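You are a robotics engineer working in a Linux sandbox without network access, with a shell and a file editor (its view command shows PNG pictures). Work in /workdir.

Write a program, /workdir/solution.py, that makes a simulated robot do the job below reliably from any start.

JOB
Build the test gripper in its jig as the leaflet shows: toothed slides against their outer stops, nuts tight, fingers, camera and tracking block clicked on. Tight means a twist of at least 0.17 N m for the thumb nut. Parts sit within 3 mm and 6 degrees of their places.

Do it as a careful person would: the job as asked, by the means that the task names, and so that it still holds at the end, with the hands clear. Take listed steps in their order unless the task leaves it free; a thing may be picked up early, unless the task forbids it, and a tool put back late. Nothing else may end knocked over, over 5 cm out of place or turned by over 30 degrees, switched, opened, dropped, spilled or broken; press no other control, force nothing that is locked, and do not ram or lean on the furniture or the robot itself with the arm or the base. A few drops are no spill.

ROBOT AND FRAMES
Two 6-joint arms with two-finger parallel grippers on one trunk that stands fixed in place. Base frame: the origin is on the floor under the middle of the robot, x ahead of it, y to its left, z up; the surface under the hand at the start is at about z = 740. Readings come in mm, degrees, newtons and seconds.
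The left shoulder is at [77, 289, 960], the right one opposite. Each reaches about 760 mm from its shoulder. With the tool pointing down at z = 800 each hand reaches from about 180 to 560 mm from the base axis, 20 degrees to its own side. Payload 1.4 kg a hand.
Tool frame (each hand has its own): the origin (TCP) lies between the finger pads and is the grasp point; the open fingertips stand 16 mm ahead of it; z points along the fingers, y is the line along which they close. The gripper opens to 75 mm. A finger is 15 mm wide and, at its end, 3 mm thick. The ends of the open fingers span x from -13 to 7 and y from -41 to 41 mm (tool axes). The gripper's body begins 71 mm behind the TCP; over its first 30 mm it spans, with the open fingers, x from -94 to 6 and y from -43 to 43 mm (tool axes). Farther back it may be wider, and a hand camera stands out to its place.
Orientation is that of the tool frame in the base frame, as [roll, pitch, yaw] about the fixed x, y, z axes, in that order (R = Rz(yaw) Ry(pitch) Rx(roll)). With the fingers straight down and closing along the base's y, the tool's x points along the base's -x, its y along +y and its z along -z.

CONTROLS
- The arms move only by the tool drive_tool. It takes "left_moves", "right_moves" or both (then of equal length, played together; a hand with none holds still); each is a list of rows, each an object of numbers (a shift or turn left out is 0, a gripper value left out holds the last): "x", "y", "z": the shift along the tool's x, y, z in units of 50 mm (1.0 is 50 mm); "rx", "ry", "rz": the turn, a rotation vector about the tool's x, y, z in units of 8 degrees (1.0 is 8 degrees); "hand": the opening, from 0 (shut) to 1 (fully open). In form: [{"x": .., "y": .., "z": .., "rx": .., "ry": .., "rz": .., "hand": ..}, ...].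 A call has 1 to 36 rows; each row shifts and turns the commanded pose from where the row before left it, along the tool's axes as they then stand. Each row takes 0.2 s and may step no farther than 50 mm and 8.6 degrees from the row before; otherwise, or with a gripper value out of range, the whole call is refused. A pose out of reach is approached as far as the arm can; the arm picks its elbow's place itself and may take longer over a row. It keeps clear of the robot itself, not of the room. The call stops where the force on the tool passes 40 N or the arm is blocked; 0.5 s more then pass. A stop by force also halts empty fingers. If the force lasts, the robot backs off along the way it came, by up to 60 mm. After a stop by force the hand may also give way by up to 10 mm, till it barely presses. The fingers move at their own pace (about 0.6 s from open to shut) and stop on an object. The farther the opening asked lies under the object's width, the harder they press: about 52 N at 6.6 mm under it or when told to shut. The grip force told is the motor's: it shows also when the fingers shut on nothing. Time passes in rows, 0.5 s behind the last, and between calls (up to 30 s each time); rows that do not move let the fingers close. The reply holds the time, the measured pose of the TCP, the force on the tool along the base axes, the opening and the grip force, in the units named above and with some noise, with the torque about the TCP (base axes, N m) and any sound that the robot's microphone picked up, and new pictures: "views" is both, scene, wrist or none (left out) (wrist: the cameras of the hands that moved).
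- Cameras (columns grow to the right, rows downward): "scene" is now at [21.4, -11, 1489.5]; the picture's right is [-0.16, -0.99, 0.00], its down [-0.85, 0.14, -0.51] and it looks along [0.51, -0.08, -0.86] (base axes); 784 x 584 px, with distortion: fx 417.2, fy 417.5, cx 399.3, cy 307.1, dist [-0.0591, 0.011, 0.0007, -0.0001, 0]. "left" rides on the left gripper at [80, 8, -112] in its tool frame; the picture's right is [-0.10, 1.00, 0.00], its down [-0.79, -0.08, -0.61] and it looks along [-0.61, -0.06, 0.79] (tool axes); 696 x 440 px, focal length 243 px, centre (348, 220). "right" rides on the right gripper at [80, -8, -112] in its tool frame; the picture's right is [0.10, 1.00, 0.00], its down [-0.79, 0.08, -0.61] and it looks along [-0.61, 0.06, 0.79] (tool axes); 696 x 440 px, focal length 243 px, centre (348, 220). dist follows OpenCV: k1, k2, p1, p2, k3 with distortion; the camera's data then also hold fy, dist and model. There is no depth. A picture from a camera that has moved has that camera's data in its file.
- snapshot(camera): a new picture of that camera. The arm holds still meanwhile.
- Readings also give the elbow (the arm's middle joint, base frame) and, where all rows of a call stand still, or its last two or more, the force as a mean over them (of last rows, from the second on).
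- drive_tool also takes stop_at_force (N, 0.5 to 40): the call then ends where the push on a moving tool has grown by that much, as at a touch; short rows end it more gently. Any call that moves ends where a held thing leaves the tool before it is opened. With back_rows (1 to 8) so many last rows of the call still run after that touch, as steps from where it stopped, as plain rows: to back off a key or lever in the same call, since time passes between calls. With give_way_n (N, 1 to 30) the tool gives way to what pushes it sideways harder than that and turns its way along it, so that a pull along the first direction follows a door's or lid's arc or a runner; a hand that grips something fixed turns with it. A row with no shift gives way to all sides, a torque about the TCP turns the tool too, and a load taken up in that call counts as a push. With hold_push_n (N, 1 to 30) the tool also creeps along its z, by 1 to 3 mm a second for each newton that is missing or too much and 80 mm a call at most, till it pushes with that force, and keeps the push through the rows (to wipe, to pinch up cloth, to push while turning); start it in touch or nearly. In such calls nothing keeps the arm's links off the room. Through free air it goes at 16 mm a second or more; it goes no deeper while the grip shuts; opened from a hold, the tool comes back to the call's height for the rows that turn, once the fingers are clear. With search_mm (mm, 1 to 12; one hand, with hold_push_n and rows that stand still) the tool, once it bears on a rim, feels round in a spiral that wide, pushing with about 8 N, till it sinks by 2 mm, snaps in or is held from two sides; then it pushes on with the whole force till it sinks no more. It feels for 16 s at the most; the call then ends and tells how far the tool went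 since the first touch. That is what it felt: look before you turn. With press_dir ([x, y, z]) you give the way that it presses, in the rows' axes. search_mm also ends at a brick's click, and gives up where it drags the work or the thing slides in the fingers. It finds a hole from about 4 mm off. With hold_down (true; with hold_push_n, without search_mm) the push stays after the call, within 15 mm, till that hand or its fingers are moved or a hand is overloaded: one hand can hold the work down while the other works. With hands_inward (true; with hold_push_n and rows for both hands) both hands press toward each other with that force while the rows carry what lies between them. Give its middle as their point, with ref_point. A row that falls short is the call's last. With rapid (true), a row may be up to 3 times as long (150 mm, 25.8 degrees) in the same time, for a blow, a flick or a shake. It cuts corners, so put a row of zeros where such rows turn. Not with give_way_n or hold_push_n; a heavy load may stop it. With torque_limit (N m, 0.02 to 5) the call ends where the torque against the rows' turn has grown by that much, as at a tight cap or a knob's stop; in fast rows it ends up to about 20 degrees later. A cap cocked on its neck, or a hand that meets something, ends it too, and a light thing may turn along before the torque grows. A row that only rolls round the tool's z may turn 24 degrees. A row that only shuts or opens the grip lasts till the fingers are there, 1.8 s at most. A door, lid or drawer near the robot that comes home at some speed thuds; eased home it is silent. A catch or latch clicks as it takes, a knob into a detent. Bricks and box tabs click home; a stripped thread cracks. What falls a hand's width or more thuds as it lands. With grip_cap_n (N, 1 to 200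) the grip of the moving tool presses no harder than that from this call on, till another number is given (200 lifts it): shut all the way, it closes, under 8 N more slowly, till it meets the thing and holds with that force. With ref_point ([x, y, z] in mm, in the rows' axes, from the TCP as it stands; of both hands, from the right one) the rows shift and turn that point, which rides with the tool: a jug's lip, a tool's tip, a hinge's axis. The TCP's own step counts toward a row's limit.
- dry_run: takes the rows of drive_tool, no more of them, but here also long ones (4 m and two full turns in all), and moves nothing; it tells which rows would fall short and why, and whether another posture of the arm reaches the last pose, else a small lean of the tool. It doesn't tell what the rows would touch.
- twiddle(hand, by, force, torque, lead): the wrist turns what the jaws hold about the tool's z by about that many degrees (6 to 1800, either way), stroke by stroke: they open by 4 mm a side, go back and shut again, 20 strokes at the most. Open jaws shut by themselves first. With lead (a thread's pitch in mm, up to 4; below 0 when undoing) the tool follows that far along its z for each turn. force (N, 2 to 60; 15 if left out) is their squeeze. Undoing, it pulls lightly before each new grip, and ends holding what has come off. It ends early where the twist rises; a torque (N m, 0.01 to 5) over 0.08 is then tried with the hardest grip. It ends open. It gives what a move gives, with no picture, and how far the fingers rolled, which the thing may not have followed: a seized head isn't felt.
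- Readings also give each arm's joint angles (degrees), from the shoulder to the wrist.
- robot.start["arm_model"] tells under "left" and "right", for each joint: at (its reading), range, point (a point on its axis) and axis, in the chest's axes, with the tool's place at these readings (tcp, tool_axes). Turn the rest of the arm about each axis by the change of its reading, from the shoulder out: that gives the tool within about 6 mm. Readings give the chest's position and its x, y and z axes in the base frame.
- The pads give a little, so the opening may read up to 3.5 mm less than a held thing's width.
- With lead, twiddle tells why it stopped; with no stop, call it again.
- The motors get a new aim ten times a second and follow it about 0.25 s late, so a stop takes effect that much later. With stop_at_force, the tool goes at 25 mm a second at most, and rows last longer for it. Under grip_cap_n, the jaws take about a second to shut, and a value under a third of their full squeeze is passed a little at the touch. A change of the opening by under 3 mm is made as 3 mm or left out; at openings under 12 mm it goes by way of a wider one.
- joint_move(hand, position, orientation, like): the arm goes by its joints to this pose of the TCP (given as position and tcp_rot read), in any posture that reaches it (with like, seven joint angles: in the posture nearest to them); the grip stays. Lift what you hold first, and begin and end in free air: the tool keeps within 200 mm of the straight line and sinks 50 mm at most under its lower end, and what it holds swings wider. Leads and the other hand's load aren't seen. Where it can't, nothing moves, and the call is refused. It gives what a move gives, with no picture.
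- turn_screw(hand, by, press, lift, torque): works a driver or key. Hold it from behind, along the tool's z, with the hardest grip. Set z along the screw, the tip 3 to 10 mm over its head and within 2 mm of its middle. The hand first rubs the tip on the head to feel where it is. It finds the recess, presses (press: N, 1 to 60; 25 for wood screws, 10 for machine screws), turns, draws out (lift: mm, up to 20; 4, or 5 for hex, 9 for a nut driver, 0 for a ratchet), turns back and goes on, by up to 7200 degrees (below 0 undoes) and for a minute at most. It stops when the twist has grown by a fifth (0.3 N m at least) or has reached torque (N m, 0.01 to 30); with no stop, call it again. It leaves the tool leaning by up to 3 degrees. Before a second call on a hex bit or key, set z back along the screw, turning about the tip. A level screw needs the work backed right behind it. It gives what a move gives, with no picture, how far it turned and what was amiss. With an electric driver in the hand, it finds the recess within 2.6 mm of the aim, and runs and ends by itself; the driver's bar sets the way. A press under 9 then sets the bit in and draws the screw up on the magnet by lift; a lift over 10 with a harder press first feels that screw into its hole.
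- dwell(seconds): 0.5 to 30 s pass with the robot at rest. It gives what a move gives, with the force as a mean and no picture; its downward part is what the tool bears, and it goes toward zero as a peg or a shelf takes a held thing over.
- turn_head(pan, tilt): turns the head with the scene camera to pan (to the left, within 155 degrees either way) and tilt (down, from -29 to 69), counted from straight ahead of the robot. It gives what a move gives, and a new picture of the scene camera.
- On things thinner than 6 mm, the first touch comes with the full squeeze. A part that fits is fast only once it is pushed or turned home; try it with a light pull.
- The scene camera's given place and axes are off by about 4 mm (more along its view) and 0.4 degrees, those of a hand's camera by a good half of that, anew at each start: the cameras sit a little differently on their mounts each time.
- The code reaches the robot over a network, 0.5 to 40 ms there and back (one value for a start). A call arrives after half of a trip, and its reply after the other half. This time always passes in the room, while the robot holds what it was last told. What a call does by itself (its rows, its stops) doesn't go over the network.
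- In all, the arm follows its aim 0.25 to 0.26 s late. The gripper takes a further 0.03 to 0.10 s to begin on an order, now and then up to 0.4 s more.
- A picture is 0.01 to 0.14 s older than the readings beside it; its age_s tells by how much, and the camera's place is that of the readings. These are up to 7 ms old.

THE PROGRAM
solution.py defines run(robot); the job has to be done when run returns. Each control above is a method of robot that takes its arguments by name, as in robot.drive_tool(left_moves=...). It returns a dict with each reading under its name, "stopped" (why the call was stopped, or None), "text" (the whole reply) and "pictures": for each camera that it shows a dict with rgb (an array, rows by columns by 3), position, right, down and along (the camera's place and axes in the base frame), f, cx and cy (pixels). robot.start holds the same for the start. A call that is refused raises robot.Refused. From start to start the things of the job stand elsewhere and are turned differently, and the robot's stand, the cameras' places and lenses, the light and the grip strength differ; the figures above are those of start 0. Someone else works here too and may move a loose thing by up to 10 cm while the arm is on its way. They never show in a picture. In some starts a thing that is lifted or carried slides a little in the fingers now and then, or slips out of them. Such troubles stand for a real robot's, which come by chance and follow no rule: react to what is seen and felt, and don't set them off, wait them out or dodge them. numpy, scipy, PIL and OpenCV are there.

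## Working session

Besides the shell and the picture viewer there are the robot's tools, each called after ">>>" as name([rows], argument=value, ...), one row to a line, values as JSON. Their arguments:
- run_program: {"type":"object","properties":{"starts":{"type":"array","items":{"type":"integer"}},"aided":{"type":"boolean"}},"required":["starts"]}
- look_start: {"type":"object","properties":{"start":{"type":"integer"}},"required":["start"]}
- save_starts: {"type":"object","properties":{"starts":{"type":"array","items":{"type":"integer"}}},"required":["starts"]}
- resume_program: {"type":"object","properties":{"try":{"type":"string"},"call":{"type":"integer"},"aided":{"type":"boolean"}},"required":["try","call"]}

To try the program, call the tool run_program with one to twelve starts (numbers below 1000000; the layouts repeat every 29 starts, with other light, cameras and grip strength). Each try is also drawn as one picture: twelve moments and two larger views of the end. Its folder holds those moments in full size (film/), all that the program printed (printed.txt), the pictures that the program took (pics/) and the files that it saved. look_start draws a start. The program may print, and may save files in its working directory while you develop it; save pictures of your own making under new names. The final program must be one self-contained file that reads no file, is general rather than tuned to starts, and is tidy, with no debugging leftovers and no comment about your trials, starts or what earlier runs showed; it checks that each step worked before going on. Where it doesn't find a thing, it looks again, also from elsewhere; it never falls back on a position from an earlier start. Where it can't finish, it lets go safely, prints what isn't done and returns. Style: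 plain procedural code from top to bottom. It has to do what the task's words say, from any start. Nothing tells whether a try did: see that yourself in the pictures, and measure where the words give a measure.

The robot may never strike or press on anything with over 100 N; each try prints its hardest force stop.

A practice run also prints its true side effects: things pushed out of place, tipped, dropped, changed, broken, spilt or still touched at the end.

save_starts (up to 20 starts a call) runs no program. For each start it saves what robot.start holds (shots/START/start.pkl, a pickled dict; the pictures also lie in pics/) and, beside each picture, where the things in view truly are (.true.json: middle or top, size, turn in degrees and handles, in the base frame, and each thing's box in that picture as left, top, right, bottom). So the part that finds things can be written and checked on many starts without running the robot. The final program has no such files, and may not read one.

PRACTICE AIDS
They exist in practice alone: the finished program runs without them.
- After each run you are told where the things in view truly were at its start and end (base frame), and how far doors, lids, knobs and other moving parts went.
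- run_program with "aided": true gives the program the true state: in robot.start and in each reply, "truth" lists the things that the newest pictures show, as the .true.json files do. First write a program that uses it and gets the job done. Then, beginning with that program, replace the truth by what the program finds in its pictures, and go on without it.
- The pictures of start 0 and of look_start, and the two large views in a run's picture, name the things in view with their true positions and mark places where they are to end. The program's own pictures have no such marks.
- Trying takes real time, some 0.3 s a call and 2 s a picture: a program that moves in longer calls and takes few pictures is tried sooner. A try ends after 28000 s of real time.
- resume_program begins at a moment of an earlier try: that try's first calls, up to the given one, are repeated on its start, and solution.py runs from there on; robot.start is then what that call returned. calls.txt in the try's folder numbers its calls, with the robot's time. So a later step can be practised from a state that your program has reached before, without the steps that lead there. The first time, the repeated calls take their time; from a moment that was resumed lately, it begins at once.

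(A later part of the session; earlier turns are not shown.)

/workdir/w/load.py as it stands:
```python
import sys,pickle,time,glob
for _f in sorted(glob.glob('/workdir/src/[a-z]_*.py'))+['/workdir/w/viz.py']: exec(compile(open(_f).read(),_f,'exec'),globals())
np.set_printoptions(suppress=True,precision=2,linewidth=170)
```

```bash
cd /workdir && for s in 1 3 4; do echo "== $s"; sed -n '/CHECKPOINT s13 /,$p' runs/047_start$s/out.txt | grep -v '   look \|hover\|recognise' | cut -c1-170 | head -34; done; for s in 1 2 3 4; do grep -B3 -A0 'seated?' runs/047_start$s/out.txt | grep stroke | cut -c1-60; done
```

```text
== 1
[780 t1446 r1202] CHECKPOINT s13 call 780
[782 t1451 r1204] left fingertip plan left chain 1 cost 17.8 w 22 40 40 grip [ 0.  0. 10.] tcp [ 8.22 -0.   17.46] lean 40 q [ 19.  41.  79.  43.  50. -61.]
[783 t1459 r1205]   TEXT None ["left hand out of reach, approached as far as the arm can: row 34 (row 34: the arm would meet the robot's body; short by 25.0 mm and 1.0 de
[784 t1460 r1206] TROUBLE the left arm was stopped: it fell short
[786 t1467 r1208] left fingertip plan right chain 1 cost 21.1 w 14 32 32 grip [ 0.  0. 10.] tcp [-0.   10.15 19.76] lean 40 q [ 45.  48.  68.  33. 115.  40.]
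[789 t1472 r1210] TROUBLE the tip is not where it was
[793 t1478 r1214] left fingertip plan left chain 1 cost 23.4 w 14 32 32 grip [ 0.  0. 10.] tcp [ 0.   -9.39 15.92] lean 50 q [ 36.  26. 112.  -5. 114.  30.]
[799 t1494 r1218]   at grasp: miss [ 0.52 -1.47 -0.23  0.05  0.26  0.01] lag [-0.15 -0.77  0.83 -0.37 -0.23 -0.02]
[801 t1498 r1219]   at grasp: miss [ 0.04 -0.74 -0.07  0.19  0.07 -0.16] lag [-0.14 -0.77  0.81 -0.23 -0.29 -0.02]
[802 t1499 r1220]   width 12.6 14 55.4
[804 t1501 r1221]   in hand True [-0.1   0.29  0.34  0.37  0.23 -0.09] [0.29 0.7  0.3  0.85 1.19 1.28]
[811 t1511 r1228]   dip [ 1.78  1.43 16.07  0.88 -0.28  0.3 ]
[817 t1516 r1233]   dip [ 0.86  2.18 15.3   0.69 -0.08 -0.  ]
[821 t1520 r1237]   dip [ 0.75  0.85 14.99  0.76 -0.27 -0.07]
[825 t1524 r1241]   dip [ 1.2   3.75 16.53  0.79 -0.16  0.39]
[831 t1529 r1247]   dip [ 0.52  2.15 15.65  0.63 -0.58  0.05]
[835 t1533 r1251]   dip [ 1.91  2.68 16.13  0.93 -0.42  0.19]
[841 t1538 r1256]   dip [ 1.55  0.03 16.05  0.89 -0.53  0.28]
[847 t1544 r1261]   dip [ 1.61  5.04 16.55  0.79 -0.36  0.13]
[851 t1548 r1265]   dip [ 0.39  0.32 14.28  0.64 -0.41  0.14]
[857 t1553 r1271]   dip [ 3.05  3.97 16.5   1.08 -0.57  0.23]
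[861 t1557 r1275]   dip [ 1.53  1.   16.05  0.83 -0.13  0.34]
[867 t1563 r1281]   dip [ 0.44  3.63 16.16  0.74 -0.49  0.01]
[867 t1563 r1281] TROUBLE the left fingertip does not go in
[879 t1590 r1294]   search seat (0.45752952924507706, (0.0, 0.9233333333333333), array([-1.42,  5.8 , -0.68,  1.4 , -0.38, -0.29]))
[879 t1590 r1295] left fingertip plan left chain 1 cost 20.8 w 14 32 32 grip [ 0.  0. 10.] tcp [ 0.   -4.2   9.22] lean 80 q [ 40.  37. 133. -69. 127.  14.]
[884 t1602 r1299]   at grasp: miss [-0.18 -0.29 -1.95 -0.17 -0.08  0.13] lag [ 0.21 -0.56 -0.08  0.18  0.3   0.34]
[886 t1606 r1301]   at grasp: miss [ 0.24 -0.54 -1.99 -0.06 -0.22  0.16] lag [ 0.22 -0.81  0.16  0.09  0.36  0.26]
[888 t1611 r1303]   at grasp: miss [-0.17 -0.09 -2.15  0.52 -0.41 -0.04] lag [ 0.2  -0.77 -0.25  0.75  0.25  0.29]
[889 t1612 r1304]   width 12.6 14 54.7
[891 t1614 r1305]   in hand True [ 0.22  1.94 -0.47 -0.6  -0.69 -0.13] [0.18 0.54 0.29 0.98 1.07 1.1 ]
[898 t1627 r1313]   dip [ 0.7   0.14 15.15  0.96 -0.66  0.12]
[906 t1636 r1322]   dip [ 0.72  0.55 15.32  0.58 -0.49 -0.05]
[912 t1643 r1329]   dip [ 1.7  -1.14 16.59  0.9  -0.93  0.05]
== 3
[778 t1459 r1166] CHECKPOINT s13 call 778
[780 t1464 r1170] left fingertip plan right chain 1 cost 10.9 w 14 32 32 grip [ 0.  0. 10.] tcp [-0.    6.8  18.78] lean 30 q [ 40.  45.  70.  38. 109.  34.]
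[785 t1474 r1174]   at grasp: miss [ 0.47 -0.64  0.52  0.24 -0.24  0.06] lag [ 0.23 -0.46  0.04  0.12  0.37  0.21]
[786 t1476 r1175]   width 12.9 14 54.7
[788 t1478 r1177]   in hand True [-0.04 -0.23  1.02  0.33 -0.04  0.04] [0.31 0.4  0.32 0.84 1.24 1.29]
[797 t1490 r1188]   dip [ 0.37 -1.41 12.79 -0.53  0.3  -0.35]
[799 t1491 r1191]   pushed 0 [ 0.43 -1.28 -0.4  -0.5   0.45 -0.26] [-0.2  1.3  2.7]
[801 t1494 r1196]   pushed 6 [ 0.19 -0.8  -0.36 -0.6   0.36 -0.22] [-1.1 -1.8  0.1]
[803 t1496 r1201]   pushed 14 [ 0.52 -1.31 -0.47 -0.69  0.27  0.04] [-0.7 -0.2  1.1]
[805 t1500 r1209]   pushed 18 [ 0.56 -1.06 -0.44 -0.72  0.31  0.13] [-0.8 -1.   0.7]
[807 t1503 r1217]   pushed 22 [ 0.83 -1.46 -0.47 -0.88  0.12  0.26] [-0.1 -0.5  1.1]
[809 t1507 r1223]   pushed 27 [ 0.74 -1.7  -0.67 -0.84  0.03  0.45] [-1.2  0.6  2.2]
[810 t1510 r1227]   TEXT stopped in row 9 (right hand): the arm was blocked; the commanded pose is now the measured one ['stopped in row 9 (right hand): the arm was block
[811 t1511 r1228] TROUBLE the right arm was stopped: stopped in row 9 (right hand): the arm was blocked; the commanded pose is now the measured one
[823 t1537 r1240]   search seat (0.39255855074075363, (0.0, 0.7866666666666666), array([ 2.24,  3.28, -2.82,  0.49, -0.01,  2.81]))
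[823 t1537 r1241] left fingertip plan left chain 1 cost 9.3 w 14 32 32 grip [ 0.  0. 10.] tcp [ 0.   -6.8  18.78] lean 30 q [ 38.  41.  76.  35. 106.  32.]
[828 t1547 r1244]   at grasp: miss [-1.7   0.09  0.34 -0.05  0.24  0.  ] lag [-0.1   0.23 -0.44  0.69 -0.13 -0.02]
[830 t1550 r1245]   at grasp: miss [ 0.79  0.39 -0.71 -0.    0.46  0.17] lag [-0.16  0.2  -0.46  0.86 -0.18 -0.19]
[831 t1552 r1246]   width 12.6 14 54.6
[833 t1553 r1247]   in hand True [-0.02  1.3  -0.09  0.73 -0.1  -0.03] [0.29 0.57 0.4  1.   1.15 1.29]
[842 t1565 r1255]   dip [-0.26  0.73 10.03  0.04  0.12  0.33]
[844 t1566 r1257]   pushed 0 [ 0.23  0.95  0.54  0.18 -0.04  0.28] [ 0.1 -0.9  0.6]
[846 t1569 r1260]   pushed 6 [ 0.29  0.55  0.74  0.45 -0.11  0.62] [-0.6  1.7  0.2]
[848 t1572 r1264]   pushed 14 [ 0.11  1.22 -0.32  0.56  0.11  0.82] [-1.4  1.2  0.8]
[850 t1575 r1268]   pushed 18 [ 0.38  1.22 -0.11  0.94 -0.24  0.91] [-0.5  1.4 -0.2]
[852 t1578 r1273]   pushed 22 [ 0.29  1.02 -0.28  0.73  0.06  0.91] [ 1.1 -0.6  1.4]
[854 t1582 r1278]   pushed 27 [ 0.41  1.11 -0.33  0.4   0.23  1.09] [ 3.3 -2.   2.3]
[855 t1585 r1282]   TEXT stopped in row 10 (left hand): the arm was blocked; the commanded pose is now the measured one ['stopped in row 10 (left hand): the arm was block
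[856 t1586 r1283] TROUBLE the left arm was stopped: stopped in row 10 (left hand): the arm was blocked; the commanded pose is now the measured one
[868 t1607 r1293]   search seat (0.4824115642522686, (0.0, 0.9966666666666667), array([ 2.93,  4.55,  0.72,  0.15, -0.89, -0.38]))
[868 t1607 r1294] left fingertip plan left chain 1 cost 25.1 w 22 40 40 grip [ 0.  0. 10.] tcp [-6.8   0.   18.78] lean 30 q [ 29.  48.  64.  49.  62. -59.]
[873 t1616 r1297]   at grasp: miss [ 3.04  0.45 -0.79 -0.33  0.84 -0.26] lag [ 0.12 -0.4   0.35  0.12  0.23  0.22]
[875 t1621 r1298]   at grasp: miss [ 0.63  0.19  0.17 -0.1   0.12 -0.09] lag [ 0.17 -0.35  0.44 -0.03  0.39  0.33]
[876 t1623 r1299]   width 20.4 22 55.1
== 4
[820 t1509 r1191] CHECKPOINT s13 call 820
[822 t1514 r1194] left fingertip plan left chain 1 cost 10.4 w 14 32 32 grip [ 0.  0. 10.] tcp [-0.    6.8  18.78] lean 30 q [ 38.  44.  71.  39. 109.  32.]
[827 t1524 r1198]   at grasp: miss [ 0.92  1.58  1.22 -0.22 -0.03  0.31] lag [ 0.07 -0.43  0.15  0.1   0.29  0.17]
[829 t1528 r1200]   at grasp: miss [-1.18 -0.95 -0.61  0.08 -0.37 -0.01] lag [ 0.09 -0.46  0.1   0.06  0.47  0.15]
[830 t1530 r1201]   width 12.7 14 60.0
[832 t1532 r1202]    SLID tip [ 0.02 -1.    1.84 -0.39 -0.11 -0.04] 0.163316833425308 0.6454630328261914
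[832 t1532 r1202]    SLID tip [ 0.02 -0.97  1.85 -0.38 -0.12 -0.03] 0.1686282930328634 0.6453004231790599
[832 t1532 r1202]   in hand True [ 0.03 -0.14  0.69 -0.01 -0.12 -0.04] [0.41 1.89 0.93 1.2  1.63 1.84]
[843 t1546 r1218]   dip [-0.48 -0.26 15.39 -0.27  0.01  0.  ]
[851 t1556 r1226]   dip [-1.15 -2.68 13.68 -0.32  0.04  0.25]
[859 t1566 r1235]   dip [-0.54 -2.07 15.07 -0.85  0.1   0.39]
[863 t1571 r1240]   dip [-0.28 -3.48 13.16 -0.3  -0.06  0.24]
[869 t1578 r1246]   dip [-0.47 -2.6  13.36 -0.74  0.19  0.4 ]
[875 t1585 r1253]   dip [-1.86 -0.67 14.72 -0.14 -0.07  0.26]
[881 t1592 r1259]   dip [-0.62  1.36 14.8  -0.69  0.19  0.1 ]
[885 t1597 r1264]   dip [-0.85 -3.82 13.88 -0.55  0.04  0.31]
[893 t1607 r1273]   dip [ 0.89 -1.04 14.6  -0.59  0.18  0.33]
[899 t1614 r1279]   dip [-0.61 -4.27 13.38 -0.62 -0.34  0.27]
[903 t1619 r1285]   dip [-1.53 -0.17 14.83 -0.38  0.09  0.28]
[907 t1623 r1290]   dip [-0.05 -3.94 13.52 -0.91  0.05  0.08]
[907 t1623 r1290] TROUBLE the left fingertip does not go in
[919 t1645 r1301]   search seat (0.40512553120100936, (0.0, 0.8566666666666667), array([ 1.73,  2.27,  0.79, -0.2 ,  0.38,  5.29]))
[919 t1645 r1301] left fingertip plan right chain 1 cost 15.1 w 22 40 40 grip [ 0.  0. 10.] tcp [ 8.22 -0.   17.46] lean 40 q [ 27.  48.  67.  43.  54. -53.]
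[925 t1658 r1306]   at grasp: miss [-1.67  0.09 -0.86  0.01 -0.22  0.04] lag [ 0.22 -0.14 -0.09  0.54  0.41  0.31]
[927 t1662 r1308]   at grasp: miss [-0.27 -0.43 -0.43  0.14 -0.21  0.05] lag [ 0.22 -0.22 -0.02  0.5   0.51  0.32]
[928 t1664 r1309]   width 20.1 22 59.9
[930 t1666 r1310]   in hand True [-0.12  0.05 -0.19  0.16 -0.24  0.06] [0.4  0.33 0.29 1.03 0.92 1.37]
[939 t1679 r1320]   dip [-0.7   0.61 13.95  0.14  0.71  0.09]
[943 t1683 r1323]   dip [-1.44  0.43 13.95  0.07  0.5   0.05]
[949 t1689 r1328]   dip [-0.8   1.75 15.43  0.13  0.37 -0.39]
[955 t1696 r1333]   dip [-2.71  0.56 14.6   0.11  0.15 -0.  ]
[961 t1702 r1339]   dip [-0.06 -1.13 15.93  0.11  0.31  0.05]
[969 t1712 r1347]   dip [ 0.07  1.42 16.06  0.08 -0.05 -0.12]
[981 t1726 r1356]   dip [ 1.4   0.75 15.93  0.28  0.43  0.06]
[415 t762 r628]   stroke 12 [-0.08, -0.03, 0.31] [-0.11 -0.4
[420 t773 r637]   stroke 12 [0.0, -0.09, 0.38] [-0.09 -0.48 
[555 t1078 r919]   stroke 17 [-0.07, 0.01, 0.26] [-0.02 -0.4
[560 t1090 r930]   stroke 17 [-0.03, 0.06, 0.26] [-0.02 -0.4
[614 t1044 r810]   stroke 12 [0.16, -0.25, 0.28] [ 0.14 -0.2
[619 t1055 r818]   stroke 12 [0.12, -0.11, 0.35] [ 0.14 -0.4
[758 t1365 r1081]   stroke 17 [-0.06, 0.07, 0.3] [ 0.12 -0.5
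[425 t796 r651]   stroke 12 [0.1, 0.0, 0.31] [ 0.16 -0.44  0
[430 t807 r662]   stroke 12 [0.01, -0.06, 0.38] [ 0.14 -0.49
[557 t1090 r900]   stroke 17 [-0.09, 0.07, 0.03] [ 0.32 -0.4
[562 t1103 r911]   stroke 17 [-0.1, 0.09, 0.43] [ 0.25 -0.44
[460 t838 r664]   stroke 12 [0.01, -0.02, 0.27] [ 0.11 -0.24
[597 t1134 r928]   stroke 16 [0.02, 0.05, 0.26] [ 0.08 -0.3 
[602 t1146 r940]   stroke 16 [0.01, 0.08, 0.33] [ 0.04 -0.36
```

```bash
cd /workdir && cat w/v.py && python3 w/v.py 047_start4 tcp 60 841 843 863 899 939 969
```

```text
"""v.py RUN kind half n1 n2 ... : zoomed views (raw on top, overlay below); RUN may be 20 or 20_0"""
exec(open('/workdir/w/load.py').read())
def run_dir(run):
    a=str(run).split('_'); return sorted(glob.glob(f'/workdir/runs/{int(a[0]):03d}_start'+(a[1] if len(a)>1 else '*')))[0]
def load_view(run,n):
    d=pickle.load(open(f'{run_dir(run)}/v{int(n):04d}.pkl','rb'))
    rgb=cv2.imdecode(d['png'],1)
    v=dict(rgb=rgb,smooth=cv2.GaussianBlur(rgb.astype(np.float32),(0,0),0.6),f=d['f'],centre=d['centre'],told=d['told'],fields={},camera=d['camera'])
    back=inverse(d['C']); S=[(KINDS[k]['shape'],T) for k,T in d['things']]; names=[k for k,T in d['things']]
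    for h,(T,o) in d['hands'].items():
        for b,U in hand_shapes(T,o)[:3]: S.append((b,back@U)); names.append('hand')
    return v,S,names,d
if __name__=='__main__':
    run,kind,half=sys.argv[1],sys.argv[2],float(sys.argv[3]); top=[];bot=[]; ns=[a for a in sys.argv[4:] if a!='raw']
    px=min(520,1500//len(ns))
    for n in ns:
        v,S,names,d=load_view(run,n)
        items=[(b,T,[p for j,p in enumerate(S) if j!=i]) for i,(b,T) in enumerate(S) if names[i] not in('table','leaflet')]
        if kind=='tcp': c=(inverse(d['C'])@d['hands'][d['camera']][0]@shift(z=12))[:3,3]
        else: c=min([apply(T,b['centre']) for (b,T),k in zip(S,names) if k==kind],key=length)
        top.append(draw(v,items,c,half,px,dots=False)); bot.append(draw(v,items,c,half,px))
    grid(top+([] if 'raw' in sys.argv else bot),len(ns),'a',ns+ns)Traceback (most recent call last):
  File "/workdir/w/v.py", line 17, in <module>
    v,S,names,d=load_view(run,n)
                ~~~~~~~~~^^^^^^^
  File "/workdir/w/v.py", line 6, in load_view
    d=pickle.load(open(f'{run_dir(run)}/v{int(n):04d}.pkl','rb'))
                          ~~~~~~~^^^^^
  File "/workdir/w/v.py", line 4, in run_dir
    a=str(run).split('_'); return sorted(glob.glob(f'/workdir/runs/{int(a[0]):03d}_start'+(a[1] if len(a)>1 else '*')))[0]
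                                  ~~~~~~~~~~~~~~~~~~~~~~~~~~~~~~~~~~~~~~~~~~~~~~~~~~~~~~~~~~~~~~~~~~~~~~~~~~~~~~~~~~~~~^^^
IndexError: list index out of range
```

View /workdir/w/a.png

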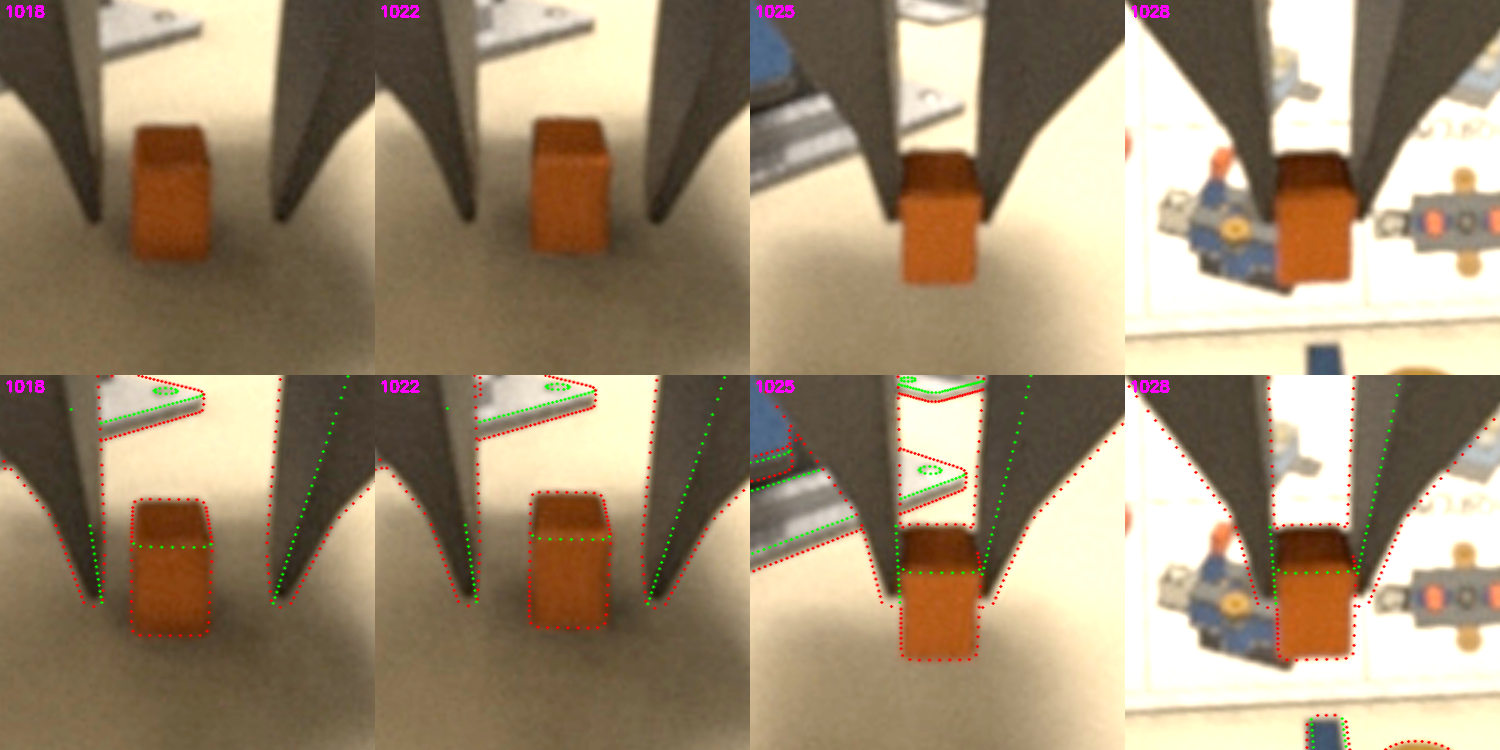

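```bash
cd /workdir && python3 w/v.py 47_4 tcp 45 841 843 863 899 && grep -n '^\[84[0-3]\|^\[86[0-3]' runs/047_start4/out.txt | cut -c1-200
```

```text
594:[841 t1545 r1216]   look left hous?35 jig49 rack63 deck57 cove58 fing56 fing53 came66 bloc54 tip69 nut66 nut66 [6.95, 6.91] 
595:[841 t1545 r1216]   hover [0. 0.] [-0.77 -0.97 20.53 -0.3   0.13 -0.07] [-0.25 -0.63  0.28 -0.09 -0.3  -0.28]
596:[843 t1546 r1218]   look left hous?34 jig54 rack62 deck56 cove58 fing56 fing50 came66 bloc54 tip65 tip80 nut59 nut62 [7.59, 7.57] 
597:[843 t1546 r1218]   dip [-0.48 -0.26 15.39 -0.27  0.01  0.  ]
614:[861 t1569 r1238]   look left hous?34 jig51 rack63 deck59 cove57 fing60 fing59 came67 bloc47 tip68 nut69 nut65 [7.02, 6.99] 
615:[861 t1569 r1238]   hover [ 1.5  -0.11] [-0.24 -1.86 19.31  0.02  0.08 -0.28] [-0.28 -0.55  0.16  0.03 -0.35 -0.35]
616:[863 t1571 r1240]   look left hous?34 jig52 rack62 deck58 cove59 fing60 fing55 came68 bloc52 tip74 tip79 nut59 nut64 [7.82, 7.74] 
617:[863 t1571 r1240]   dip [-0.28 -3.48 13.16 -0.3  -0.06  0.24]
```

View /workdir/w/a.png

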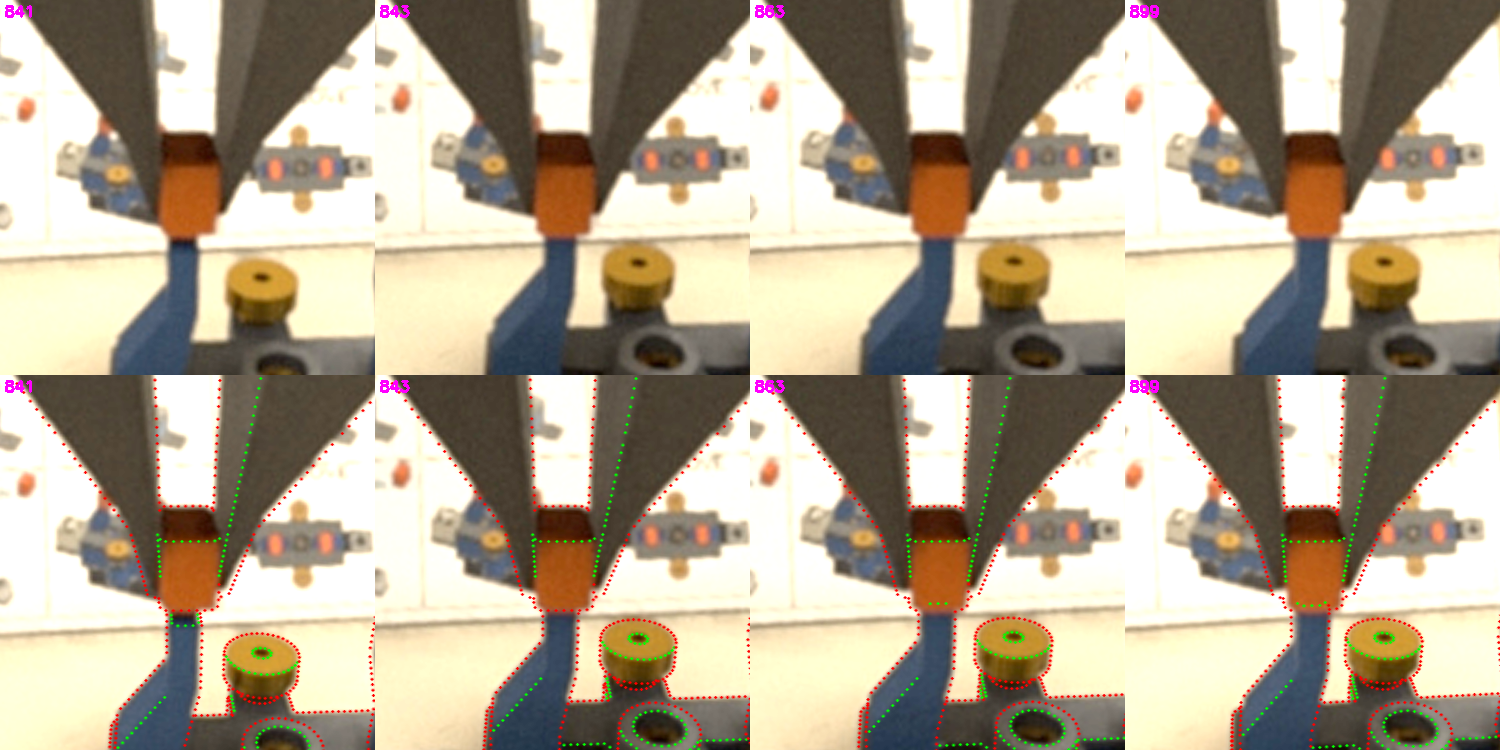

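```bash
cd /workdir && for s in 1 2 3 4 5; do echo "== $s"; grep 'SLID\|plan ' runs/047_start$s/out.txt | awk '!seen[$1]++' | cut -c1-150 | grep -B1 SLID | grep -v '^--' | sed -E 's/([0-9]\.[0-9]{2})[0-9]+/\1/g; s/chain.*tcp/tcp/' | head -40; done
```

```text
== 1
[564 t1097 r936] tracking block plan left tcp [ 0.   -5.3  19.18] lean 30 q [ 42.  34. 118.  -3. 
[574 t1116 r943]    SLID block [-0.14 -1.23 -1.8  -0.83  0.06 -0.17] 0.35 0.70
[695 t1310 r1105] left finger plan right tcp [-9.   10.85 46.35] lean 71 q [ 51.  43. 102. -26. 1
[716 t1344 r1135]    SLID finger [ 0.03  0.03 -0.69 -0.01  0.1   0.01] 0.75 0.80
[966 t1719 r1398] left fingertip plan right tcp [-0.   1.5 18. ] lean 0 q [ 55.  57.  71.  51.  87. -93
[980 t1749 r1409]    SLID tip [ 0.06  0.9   0.31  6.38  0.23 -0.3 ] 0.79 0.85
== 2
[116 t245 r231] driver card plan right tcp [ 0.   -6.8  39.78] lean 30 q [ 32.  49.  78.  20. 104.  28.]
[139 t279 r253]    SLID card [-0.11  1.16  2.2   2.68  0.41 -0.36] 0.70 0.76
[149 t290 r262]    SLID card [ 0.   -0.91 -0.92 -0.45  0.04 -0.02] 0.66 0.82
[194 t356 r311] pinion plan left tcp [11.69 -0.   26.35] lean 50 q [ 43.  58.  65.  18. 119.  32.]
[206 t377 r320]    SLID pinion [ 1.73  0.23  0.32  1.11 -8.58  4.26] 0.52 0.58
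[428 t683 r526] far thumb nut plan right tcp [-3.4   5.89 20.28] lean 30 q [24. 49. 72. 23. 85. -5.]
[440 t707 r536]    SLID nut [ 0.59 -0.93  1.57  0.05  0.03 -0.  ] 0.17 0.79
[779 t1400 r1100] tracking block plan left tcp [-7.09  0.   16.99] lean 50 q [ 20.  66.  53.  40
[792 t1423 r1113]    SLID block [ 0.95 -0.02  0.62  0.2  -3.58  0.25] 0.76 0.83
[922 t1582 r1247] left finger plan right tcp [-0.   12.64  2.3 ] lean 20 q [ 45.  34. 113.   7.  
[934 t1605 r1254]    SLID finger [-0.03  0.46  2.19  0.76  0.45 -0.63] 0.54 0.83
== 3
[566 t1110 r915] tracking block plan left tcp [-4.15  0.   20.  ] lean 20 q [ 28.  53.  69.  45. 
[577 t1129 r925]    SLID block [-0.59 -0.11 -0.94  0.07  3.45 -0.6 ] 0.71 0.80
[979 t1758 r1397] left fingertip plan left tcp [10.15 -0.   19.76] lean 40 q [ 26.  43.  74.  39.  52.
[993 t1787 r1409]    SLID tip [0.56 0.55 5.17 0.21 0.15 0.45] 0.25 0.49
[997 t1792 r1414]    SLID tip [ 1.16  0.04  1.58  0.3  -3.81  0.03] 0.43 0.54
[999 t1793 r1416]    SLID tip [ 1.56  0.04 -3.65  0.45  4.55 -0.82] 0.27 0.50
[1001 t1796 r1419]    SLID tip [ 0.12 -0.17  4.46  0.19 -4.5  -0.25] 0.40 0.54
[1003 t1797 r1421]    SLID tip [ 1.1  -0.01 -2.45  0.44 -1.88  0.06] 0.39 0.49
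[1005 t1800 r1425]    SLID tip [ 0.82  0.1  -2.9   1.16  5.26  0.36] 0.39 0.52
[1009 t1805 r1430]    SLID tip [-0.46  0.16  3.    0.1   0.71 -0.65] 0.41 0.57
[1013 t1809 r1435]    SLID tip [ 0.51  0.02  3.58  0.5  -3.07 -0.04] 0.33 0.56
[1019 t1818 r1446]    SLID tip [ 0.76 -0.1  -6.48  1.05 -6.46  0.65] 0.43 0.61
[1023 t1822 r1452]    SLID tip [-0.32 -0.33  1.14 -1.23 -1.93 -0.42] 0.43 0.68
[1049 t1853 r1488]    SLID tip [ 0.05 -0.02 -0.99 -0.06  2.36  0.07] 0.60 0.66
[1051 t1856 r1489]    SLID tip [-0.43 -0.06  1.21 -0.47 -0.15 -0.05] 0.34 0.72
== 4
[146 t289 r252] guide deck plan right tcp [  0.   -44.29  20.16] lean 40 q [ 41.  39. 103.   6. 114.
[156 t306 r261]    SLID deck [-0.52 -2.13 -0.7  -0.43  0.19  0.55] 0.60 0.67
[174 t332 r283] pinion plan right tcp [-6.8   0.   27.28] lean 30 q [ 36.  45.  79.  30. 106.  33.]
[185 t354 r292]    SLID pinion [-0.91 -0.06 -1.42 -0.26  3.2   0.24] 0.47 0.55
[822 t1514 r1194] left fingertip plan left tcp [-0.    6.8  18.78] lean 30 q [ 38.  44.  71.  39. 109.
[832 t1532 r1202]    SLID tip [ 0.02 -1.    1.84 -0.39 -0.11 -0.04] 0.16 0.64
[1013 t1770 r1389] left fingertip plan left tcp [ 0.   -6.8  18.78] lean 30 q [ 38.  44.  72.  38. 108
[1025 t1791 r1398]    SLID tip [ 0.35 -1.98 -5.89 -1.19 -0.78  0.13] 0.46 0.73
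[1032 t1801 r1404]    SLID tip [-0.14  0.39  1.32  0.75  0.74 -0.06] 0.36 0.67
[1055 t1837 r1443]    SLID tip [-0.36  4.98  8.64  1.44 -0.71 -1.49] 0.24 0.55
[1057 t1840 r1444]    SLID tip [ 0.06  2.06  3.45  0.55  0.25 -1.59] 0.46 0.65
[1059 t1843 r1445]    SLID tip [-0.21  0.74 10.31 -0.34  0.75 -0.91] 0.47 0.56
[1061 t1845 r1447]    SLID tip [ 0.05  0.74  7.36  0.36  0.47 -1.17] 0.46 0.53
[1063 t1847 r1448]    SLID tip [ 0.05 -1.5   1.56 -7.32 -0.36  0.14] 0.50 0.58
[1065 t1851 r1450]    SLID tip [ 0.21 -0.67 -6.59 -8.06 -0.36 -0.02] 0.46 0.65
[1069 t1856 r1454]    SLID tip [-0.07 -0.05  5.75  1.43  0.39  0.23] 0.44 0.66
[1079 t1870 r1466]    SLID tip [-0.01  0.69  3.15  4.09 -0.16  0.29] 0.44 0.55
[1083 t1875 r1470]    SLID tip [-0.03  0.34 -1.94  6.7   0.38  0.04] 0.48 0.60
[1085 t1877 r1472]    SLID tip [-0.01 -1.93  8.48 -6.15 -0.5  -0.07] 0.40 0.65
[1091 t1887 r1483]    SLID tip [ 0.02 -0.63  1.28  0.32 -0.25  0.09] 0.47 0.68
== 5
[104 t220 r206] driver card plan right tcp [ 0.   -8.22 38.46] lean 40 q [ 42.  60.  62.  22. 113.  35.
[114 t236 r214]    SLID card [-0.34 -0.87 -1.41  0.4   0.14  2.14] 0.56 0.72
[189 t324 r286]    SLID card [ 0.25 -1.17 -1.75 -5.43 -0.16 -1.45] 0.65 0.74
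```

```bash
cd /workdir && grep -h 'left the tool\|held thing' runs/04*/out.txt | cut -c1-260 | head -3; for s in 1 2 3 4 5; do grep -m1 ' width ' runs/047_start$s/out.txt; grep '  stroke ' runs/047_start$s/out.txt | sed -E 's/.*stroke [0-9]+ \[[^,]*,[^,]*, ([-0-9.]*)\].*/\1/' | tr '\n' ' '; echo; done; grep -n 'GONE' runs/047_start4/out.txt | cut -c1-200; head -c 900 shots/0/pics/*scene.true.json 2>/dev/null || ls shots/0 shots/0/pics
```

```text
[690 t1301 r1099]   TEXT stopped in row 4 (right hand): the held thing left the tool; the commanded pose is now the measured one ['stopped in row 4 (right hand): the held thing left the tool; the commanded pose is now the measured one']
[691 t1302 r1100] TROUBLE the right arm was stopped: stopped in row 4 (right hand): the held thing left the tool; the commanded pose is now the measured one
[1094 t1891 r1488]   TEXT stopped in row 3 (left hand): the held thing left the tool; the commanded pose is now the measured one ['stopped in row 3 (left hand): the held thing left the tool; the commanded pose is now the measured one']
[64 t159 r159]   width 21.4 22 54.8
-0.01 0.02 0.04 0.03 0.04 0.05 0.05 0.03 0.03 0.07 0.03 0.03 0.05 0.02 0.03 0.07 0.02 0.02 0.0 0.01 0.0 0.02 0.03 0.01 0.05 0.1 0.35 0.11 0.16 0.31 0.38 0.03 0.04 -0.01 0.01 0.04 -0.01 0.02 0.06 0.04 0.06 0.02 0.03 0.0 0.01 0.07 0.05 0.05 0.03 0.21 0.26 0.26 0.26 
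[78 t183 r189]   width 39.2 40 55.4
0.05 0.01 0.07 0.01 0.04 0.01 -0.01 0.02 0.04 0.04 0.06 0.03 0.07 0.06 0.03 0.02 0.0 0.03 0.04 0.03 0.08 0.02 0.03 0.05 0.05 0.09 0.19 0.24 0.17 0.28 0.35 0.01 -0.01 0.01 0.02 -0.03 -0.03 0.01 0.05 -0.01 0.04 0.03 -0.01 0.0 0.01 -0.02 0.04 0.02 0.02 0.4 0.26 0.3 
[69 t183 r172]   width 21.5 22 54.8
0.02 0.05 0.06 0.03 0.05 0.02 0.05 0.06 0.04 0.06 0.05 0.01 0.02 0.03 0.04 0.08 0.07 0.02 0.06 0.02 0.02 0.02 0.02 0.05 0.01 0.1 0.17 0.24 0.18 0.31 0.38 0.04 -0.03 0.04 0.01 0.03 0.0 0.04 0.06 0.08 0.0 0.05 0.02 0.0 0.03 -0.03 0.08 0.03 0.03 0.43 
[76 t187 r183]   width 39.4 40 59.8
0.03 0.04 0.07 0.05 0.03 0.02 0.06 0.0 0.09 0.0 0.05 0.04 0.03 0.03 0.04 0.04 0.03 0.04 0.03 0.06 0.07 0.01 0.03 0.05 0.03 0.05 0.37 0.23 0.27 0.04 0.05 0.03 0.04 -0.01 0.02 0.04 -0.01 0.03 0.03 0.06 0.04 0.03 0.04 0.01 0.05 0.04 0.01 0.03 0.24 0.26 0.33 
[69 t169 r169]   width 21.3 22 57.3

399:[609 t1158 r945]   look left bloc!42 nut56 slid?40 cove64 deck56 hous51 slid?40 jig69 [3.94, 4.19] GONE ['block']
405:[616 t1173 r954]   look left bloc!44 nut58 slid?39 cove65 deck56 hous50 slid?41 jig69 [4.17, 4.23] GONE ['block']
450:[670 t1262 r1018]   look right came!2 fing77 fing68 rack53 deck47 hous53 jig64 [3.59, 3.63] GONE ['camera']
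{"time_s": 0.0, "things": [{"name": "servo motor", "centre": [341.0, -209.0, 766.0], "size": [40.0, 22.0, 53.0], "yaw": 135.0, "tilt": 0, "foot_top_z": [740.0, 793.0], "box": [462, 332, 484, 360]}, {"name": "driver card", "centre": [615.0, -264.0, 762.0], "size": [8.0, 40.0, 35.0], "yaw": -90.0, "tilt": 3, "foot_top_z": [745.0, 780.0]}, {"name": "guide deck", "centre": [688.0, 214.0, 752.0], "size": [100.0, 96.0, 25.0], "yaw": -138.0, "tilt": 0, "foot_top_z": [740.0, 765.0]}, {"name": "brass pinion", "centre": [502.0, 133.0, 749.0], "size": [28.0, 28.0, 19.0], "yaw": -148.0, "tilt": 0, "foot_top_z": [740.0, 759.0], "box": [287, 297, 302, 310]}, {"name": "toothed slide", "centre": [422.0, -191.0, 753.0], "size": [58.0, 28.0, 26.0], "yaw": 32.0, "tilt": 0, "foot_top_z": [740.0, 766.0], "box": [439, 302, 469, 324]}, {"name": "toothed slide", "centre": [359.0, -365.0, 753.0], "size": [58.0, 
```

```bash
cd /workdir && python3 w/v.py 47_4 block 45 609 616 && sed -n '/^\[60[0-9]/,/^\[63[0-9]/p' runs/047_start4/out.txt | cut -c1-180 | head -40
```

```text
Traceback (most recent call last):
  File "/workdir/w/v.py", line 20, in <module>
    else: c=min([apply(T,b['centre']) for (b,T),k in zip(S,names) if k==kind],key=length)
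            ~~~^^^^^^^^^^^^^^^^^^^^^^^^^^^^^^^^^^^^^^^^^^^^^^^^^^^^^^^^^^^^^^^^^^^^^^^^^^
ValueError: min() iterable argument is empty
```

View /workdir/w/a.png

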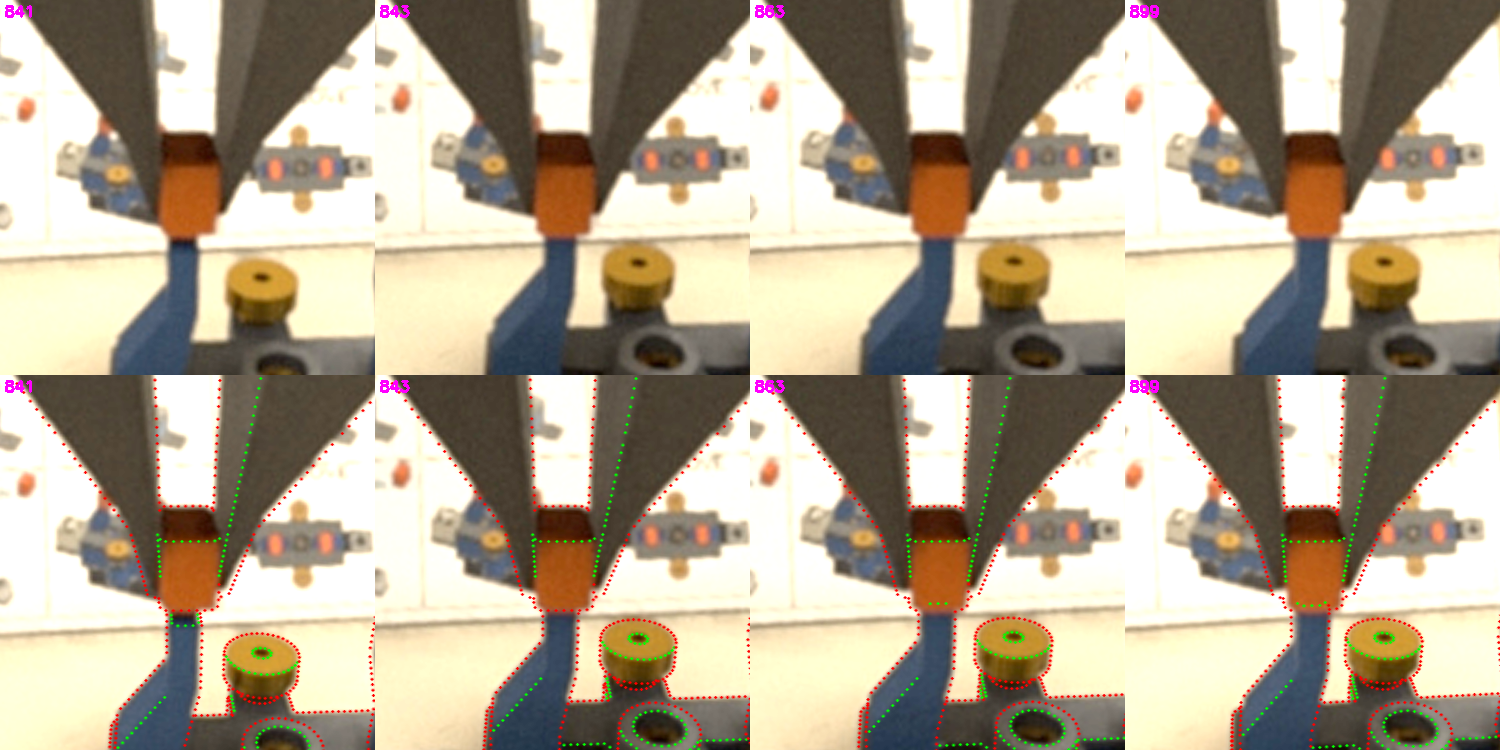

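```bash
cd /workdir && sed -n '/^\[60[0-9]/,/^\[63[0-9]/p' runs/047_start4/out.txt | cut -c1-180 | head -24; python3 w/v.py 47_4 tcp 70 609 616 623 raw
```

```text
[602 t1146 r940]   stroke 16 [0.01, 0.08, 0.33] [ 0.04 -0.36 -0.2   0.23  0.08  0.08]
[604 t1148 r941]   look right hous48 jig61 deck66 cove60 slid54 slid58 tip82 nut79 nut74 
[604 t1148 r941]   seated? True [ 0.19 -0.39  0.65  0.17  0.22 -0.21]
[604 t1148 r941] CHECKPOINT s9 call 604
[606 t1153 r943]   look scene  
[606 t1153 r943] tracking block plan left chain 1 cost 6.2 w 24.0 42.0 42.0 grip [ 0.  0. 13.] tcp [-5.3   0.   19.18] lean 30 q [ 26.  52.  74.  40.  64. -62.]
[609 t1158 r945]   look left bloc!42 nut56 slid?40 cove64 deck56 hous51 slid?40 jig69 [3.94, 4.19] GONE ['block']
[609 t1158 r945] TROUBLE the block is not where it was
[611 t1163 r947]   look scene  
[613 t1166 r949]   look left jig59 
[613 t1166 r951]   recognise [496. 183. 750.] 548 [1] -> ('block', array([-0.,  0.,  1.])) 2.5
[613 t1166 r952] tracking block plan left chain 1 cost 28.6 w 24.0 42.0 42.0 grip [ 0.  0. 13.] tcp [-5.3   0.   19.18] lean 30 q [ 25.  52.  74.  40.  64. -63.]
[616 t1173 r954]   look left bloc!44 nut58 slid?39 cove65 deck56 hous50 slid?41 jig69 [4.17, 4.23] GONE ['block']
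[616 t1173 r954] TROUBLE the block is not where it was
[618 t1177 r956]   look scene  
[620 t1181 r958]   look left jig56 
[620 t1181 r961]   recognise [495. 183. 750.] 565 [1] -> ('block', array([-0., -0.,  1.])) 2.2
[620 t1181 r963] tracking block plan left chain 2 cost 1.0 w 24.0 42.0 42.0 grip [ 0.  0. 13.] tcp [ 0.  -1.5 21. ] lean 0 q [41. 52. 81. 47. 91. 10.]
[623 t1189 r965]   look left bloc70 
[625 t1192 r967]   look left bloc68 
[625 t1192 r967]   at grasp: miss [-0.63  0.69 -1.51  0.17  0.17  0.24] lag [-0.06 -0.44  0.03  0.15  0.3  -0.14]
[627 t1196 r968]   look left bloc66 
[627 t1196 r968]   at grasp: miss [-0.03  0.46 -0.87  0.07 -0.05 -0.1 ] lag [-0.05 -0.6   0.16  0.14  0.32 -0.09]
[628 t1197 r969]   width 23.2 24.0 60.0
```

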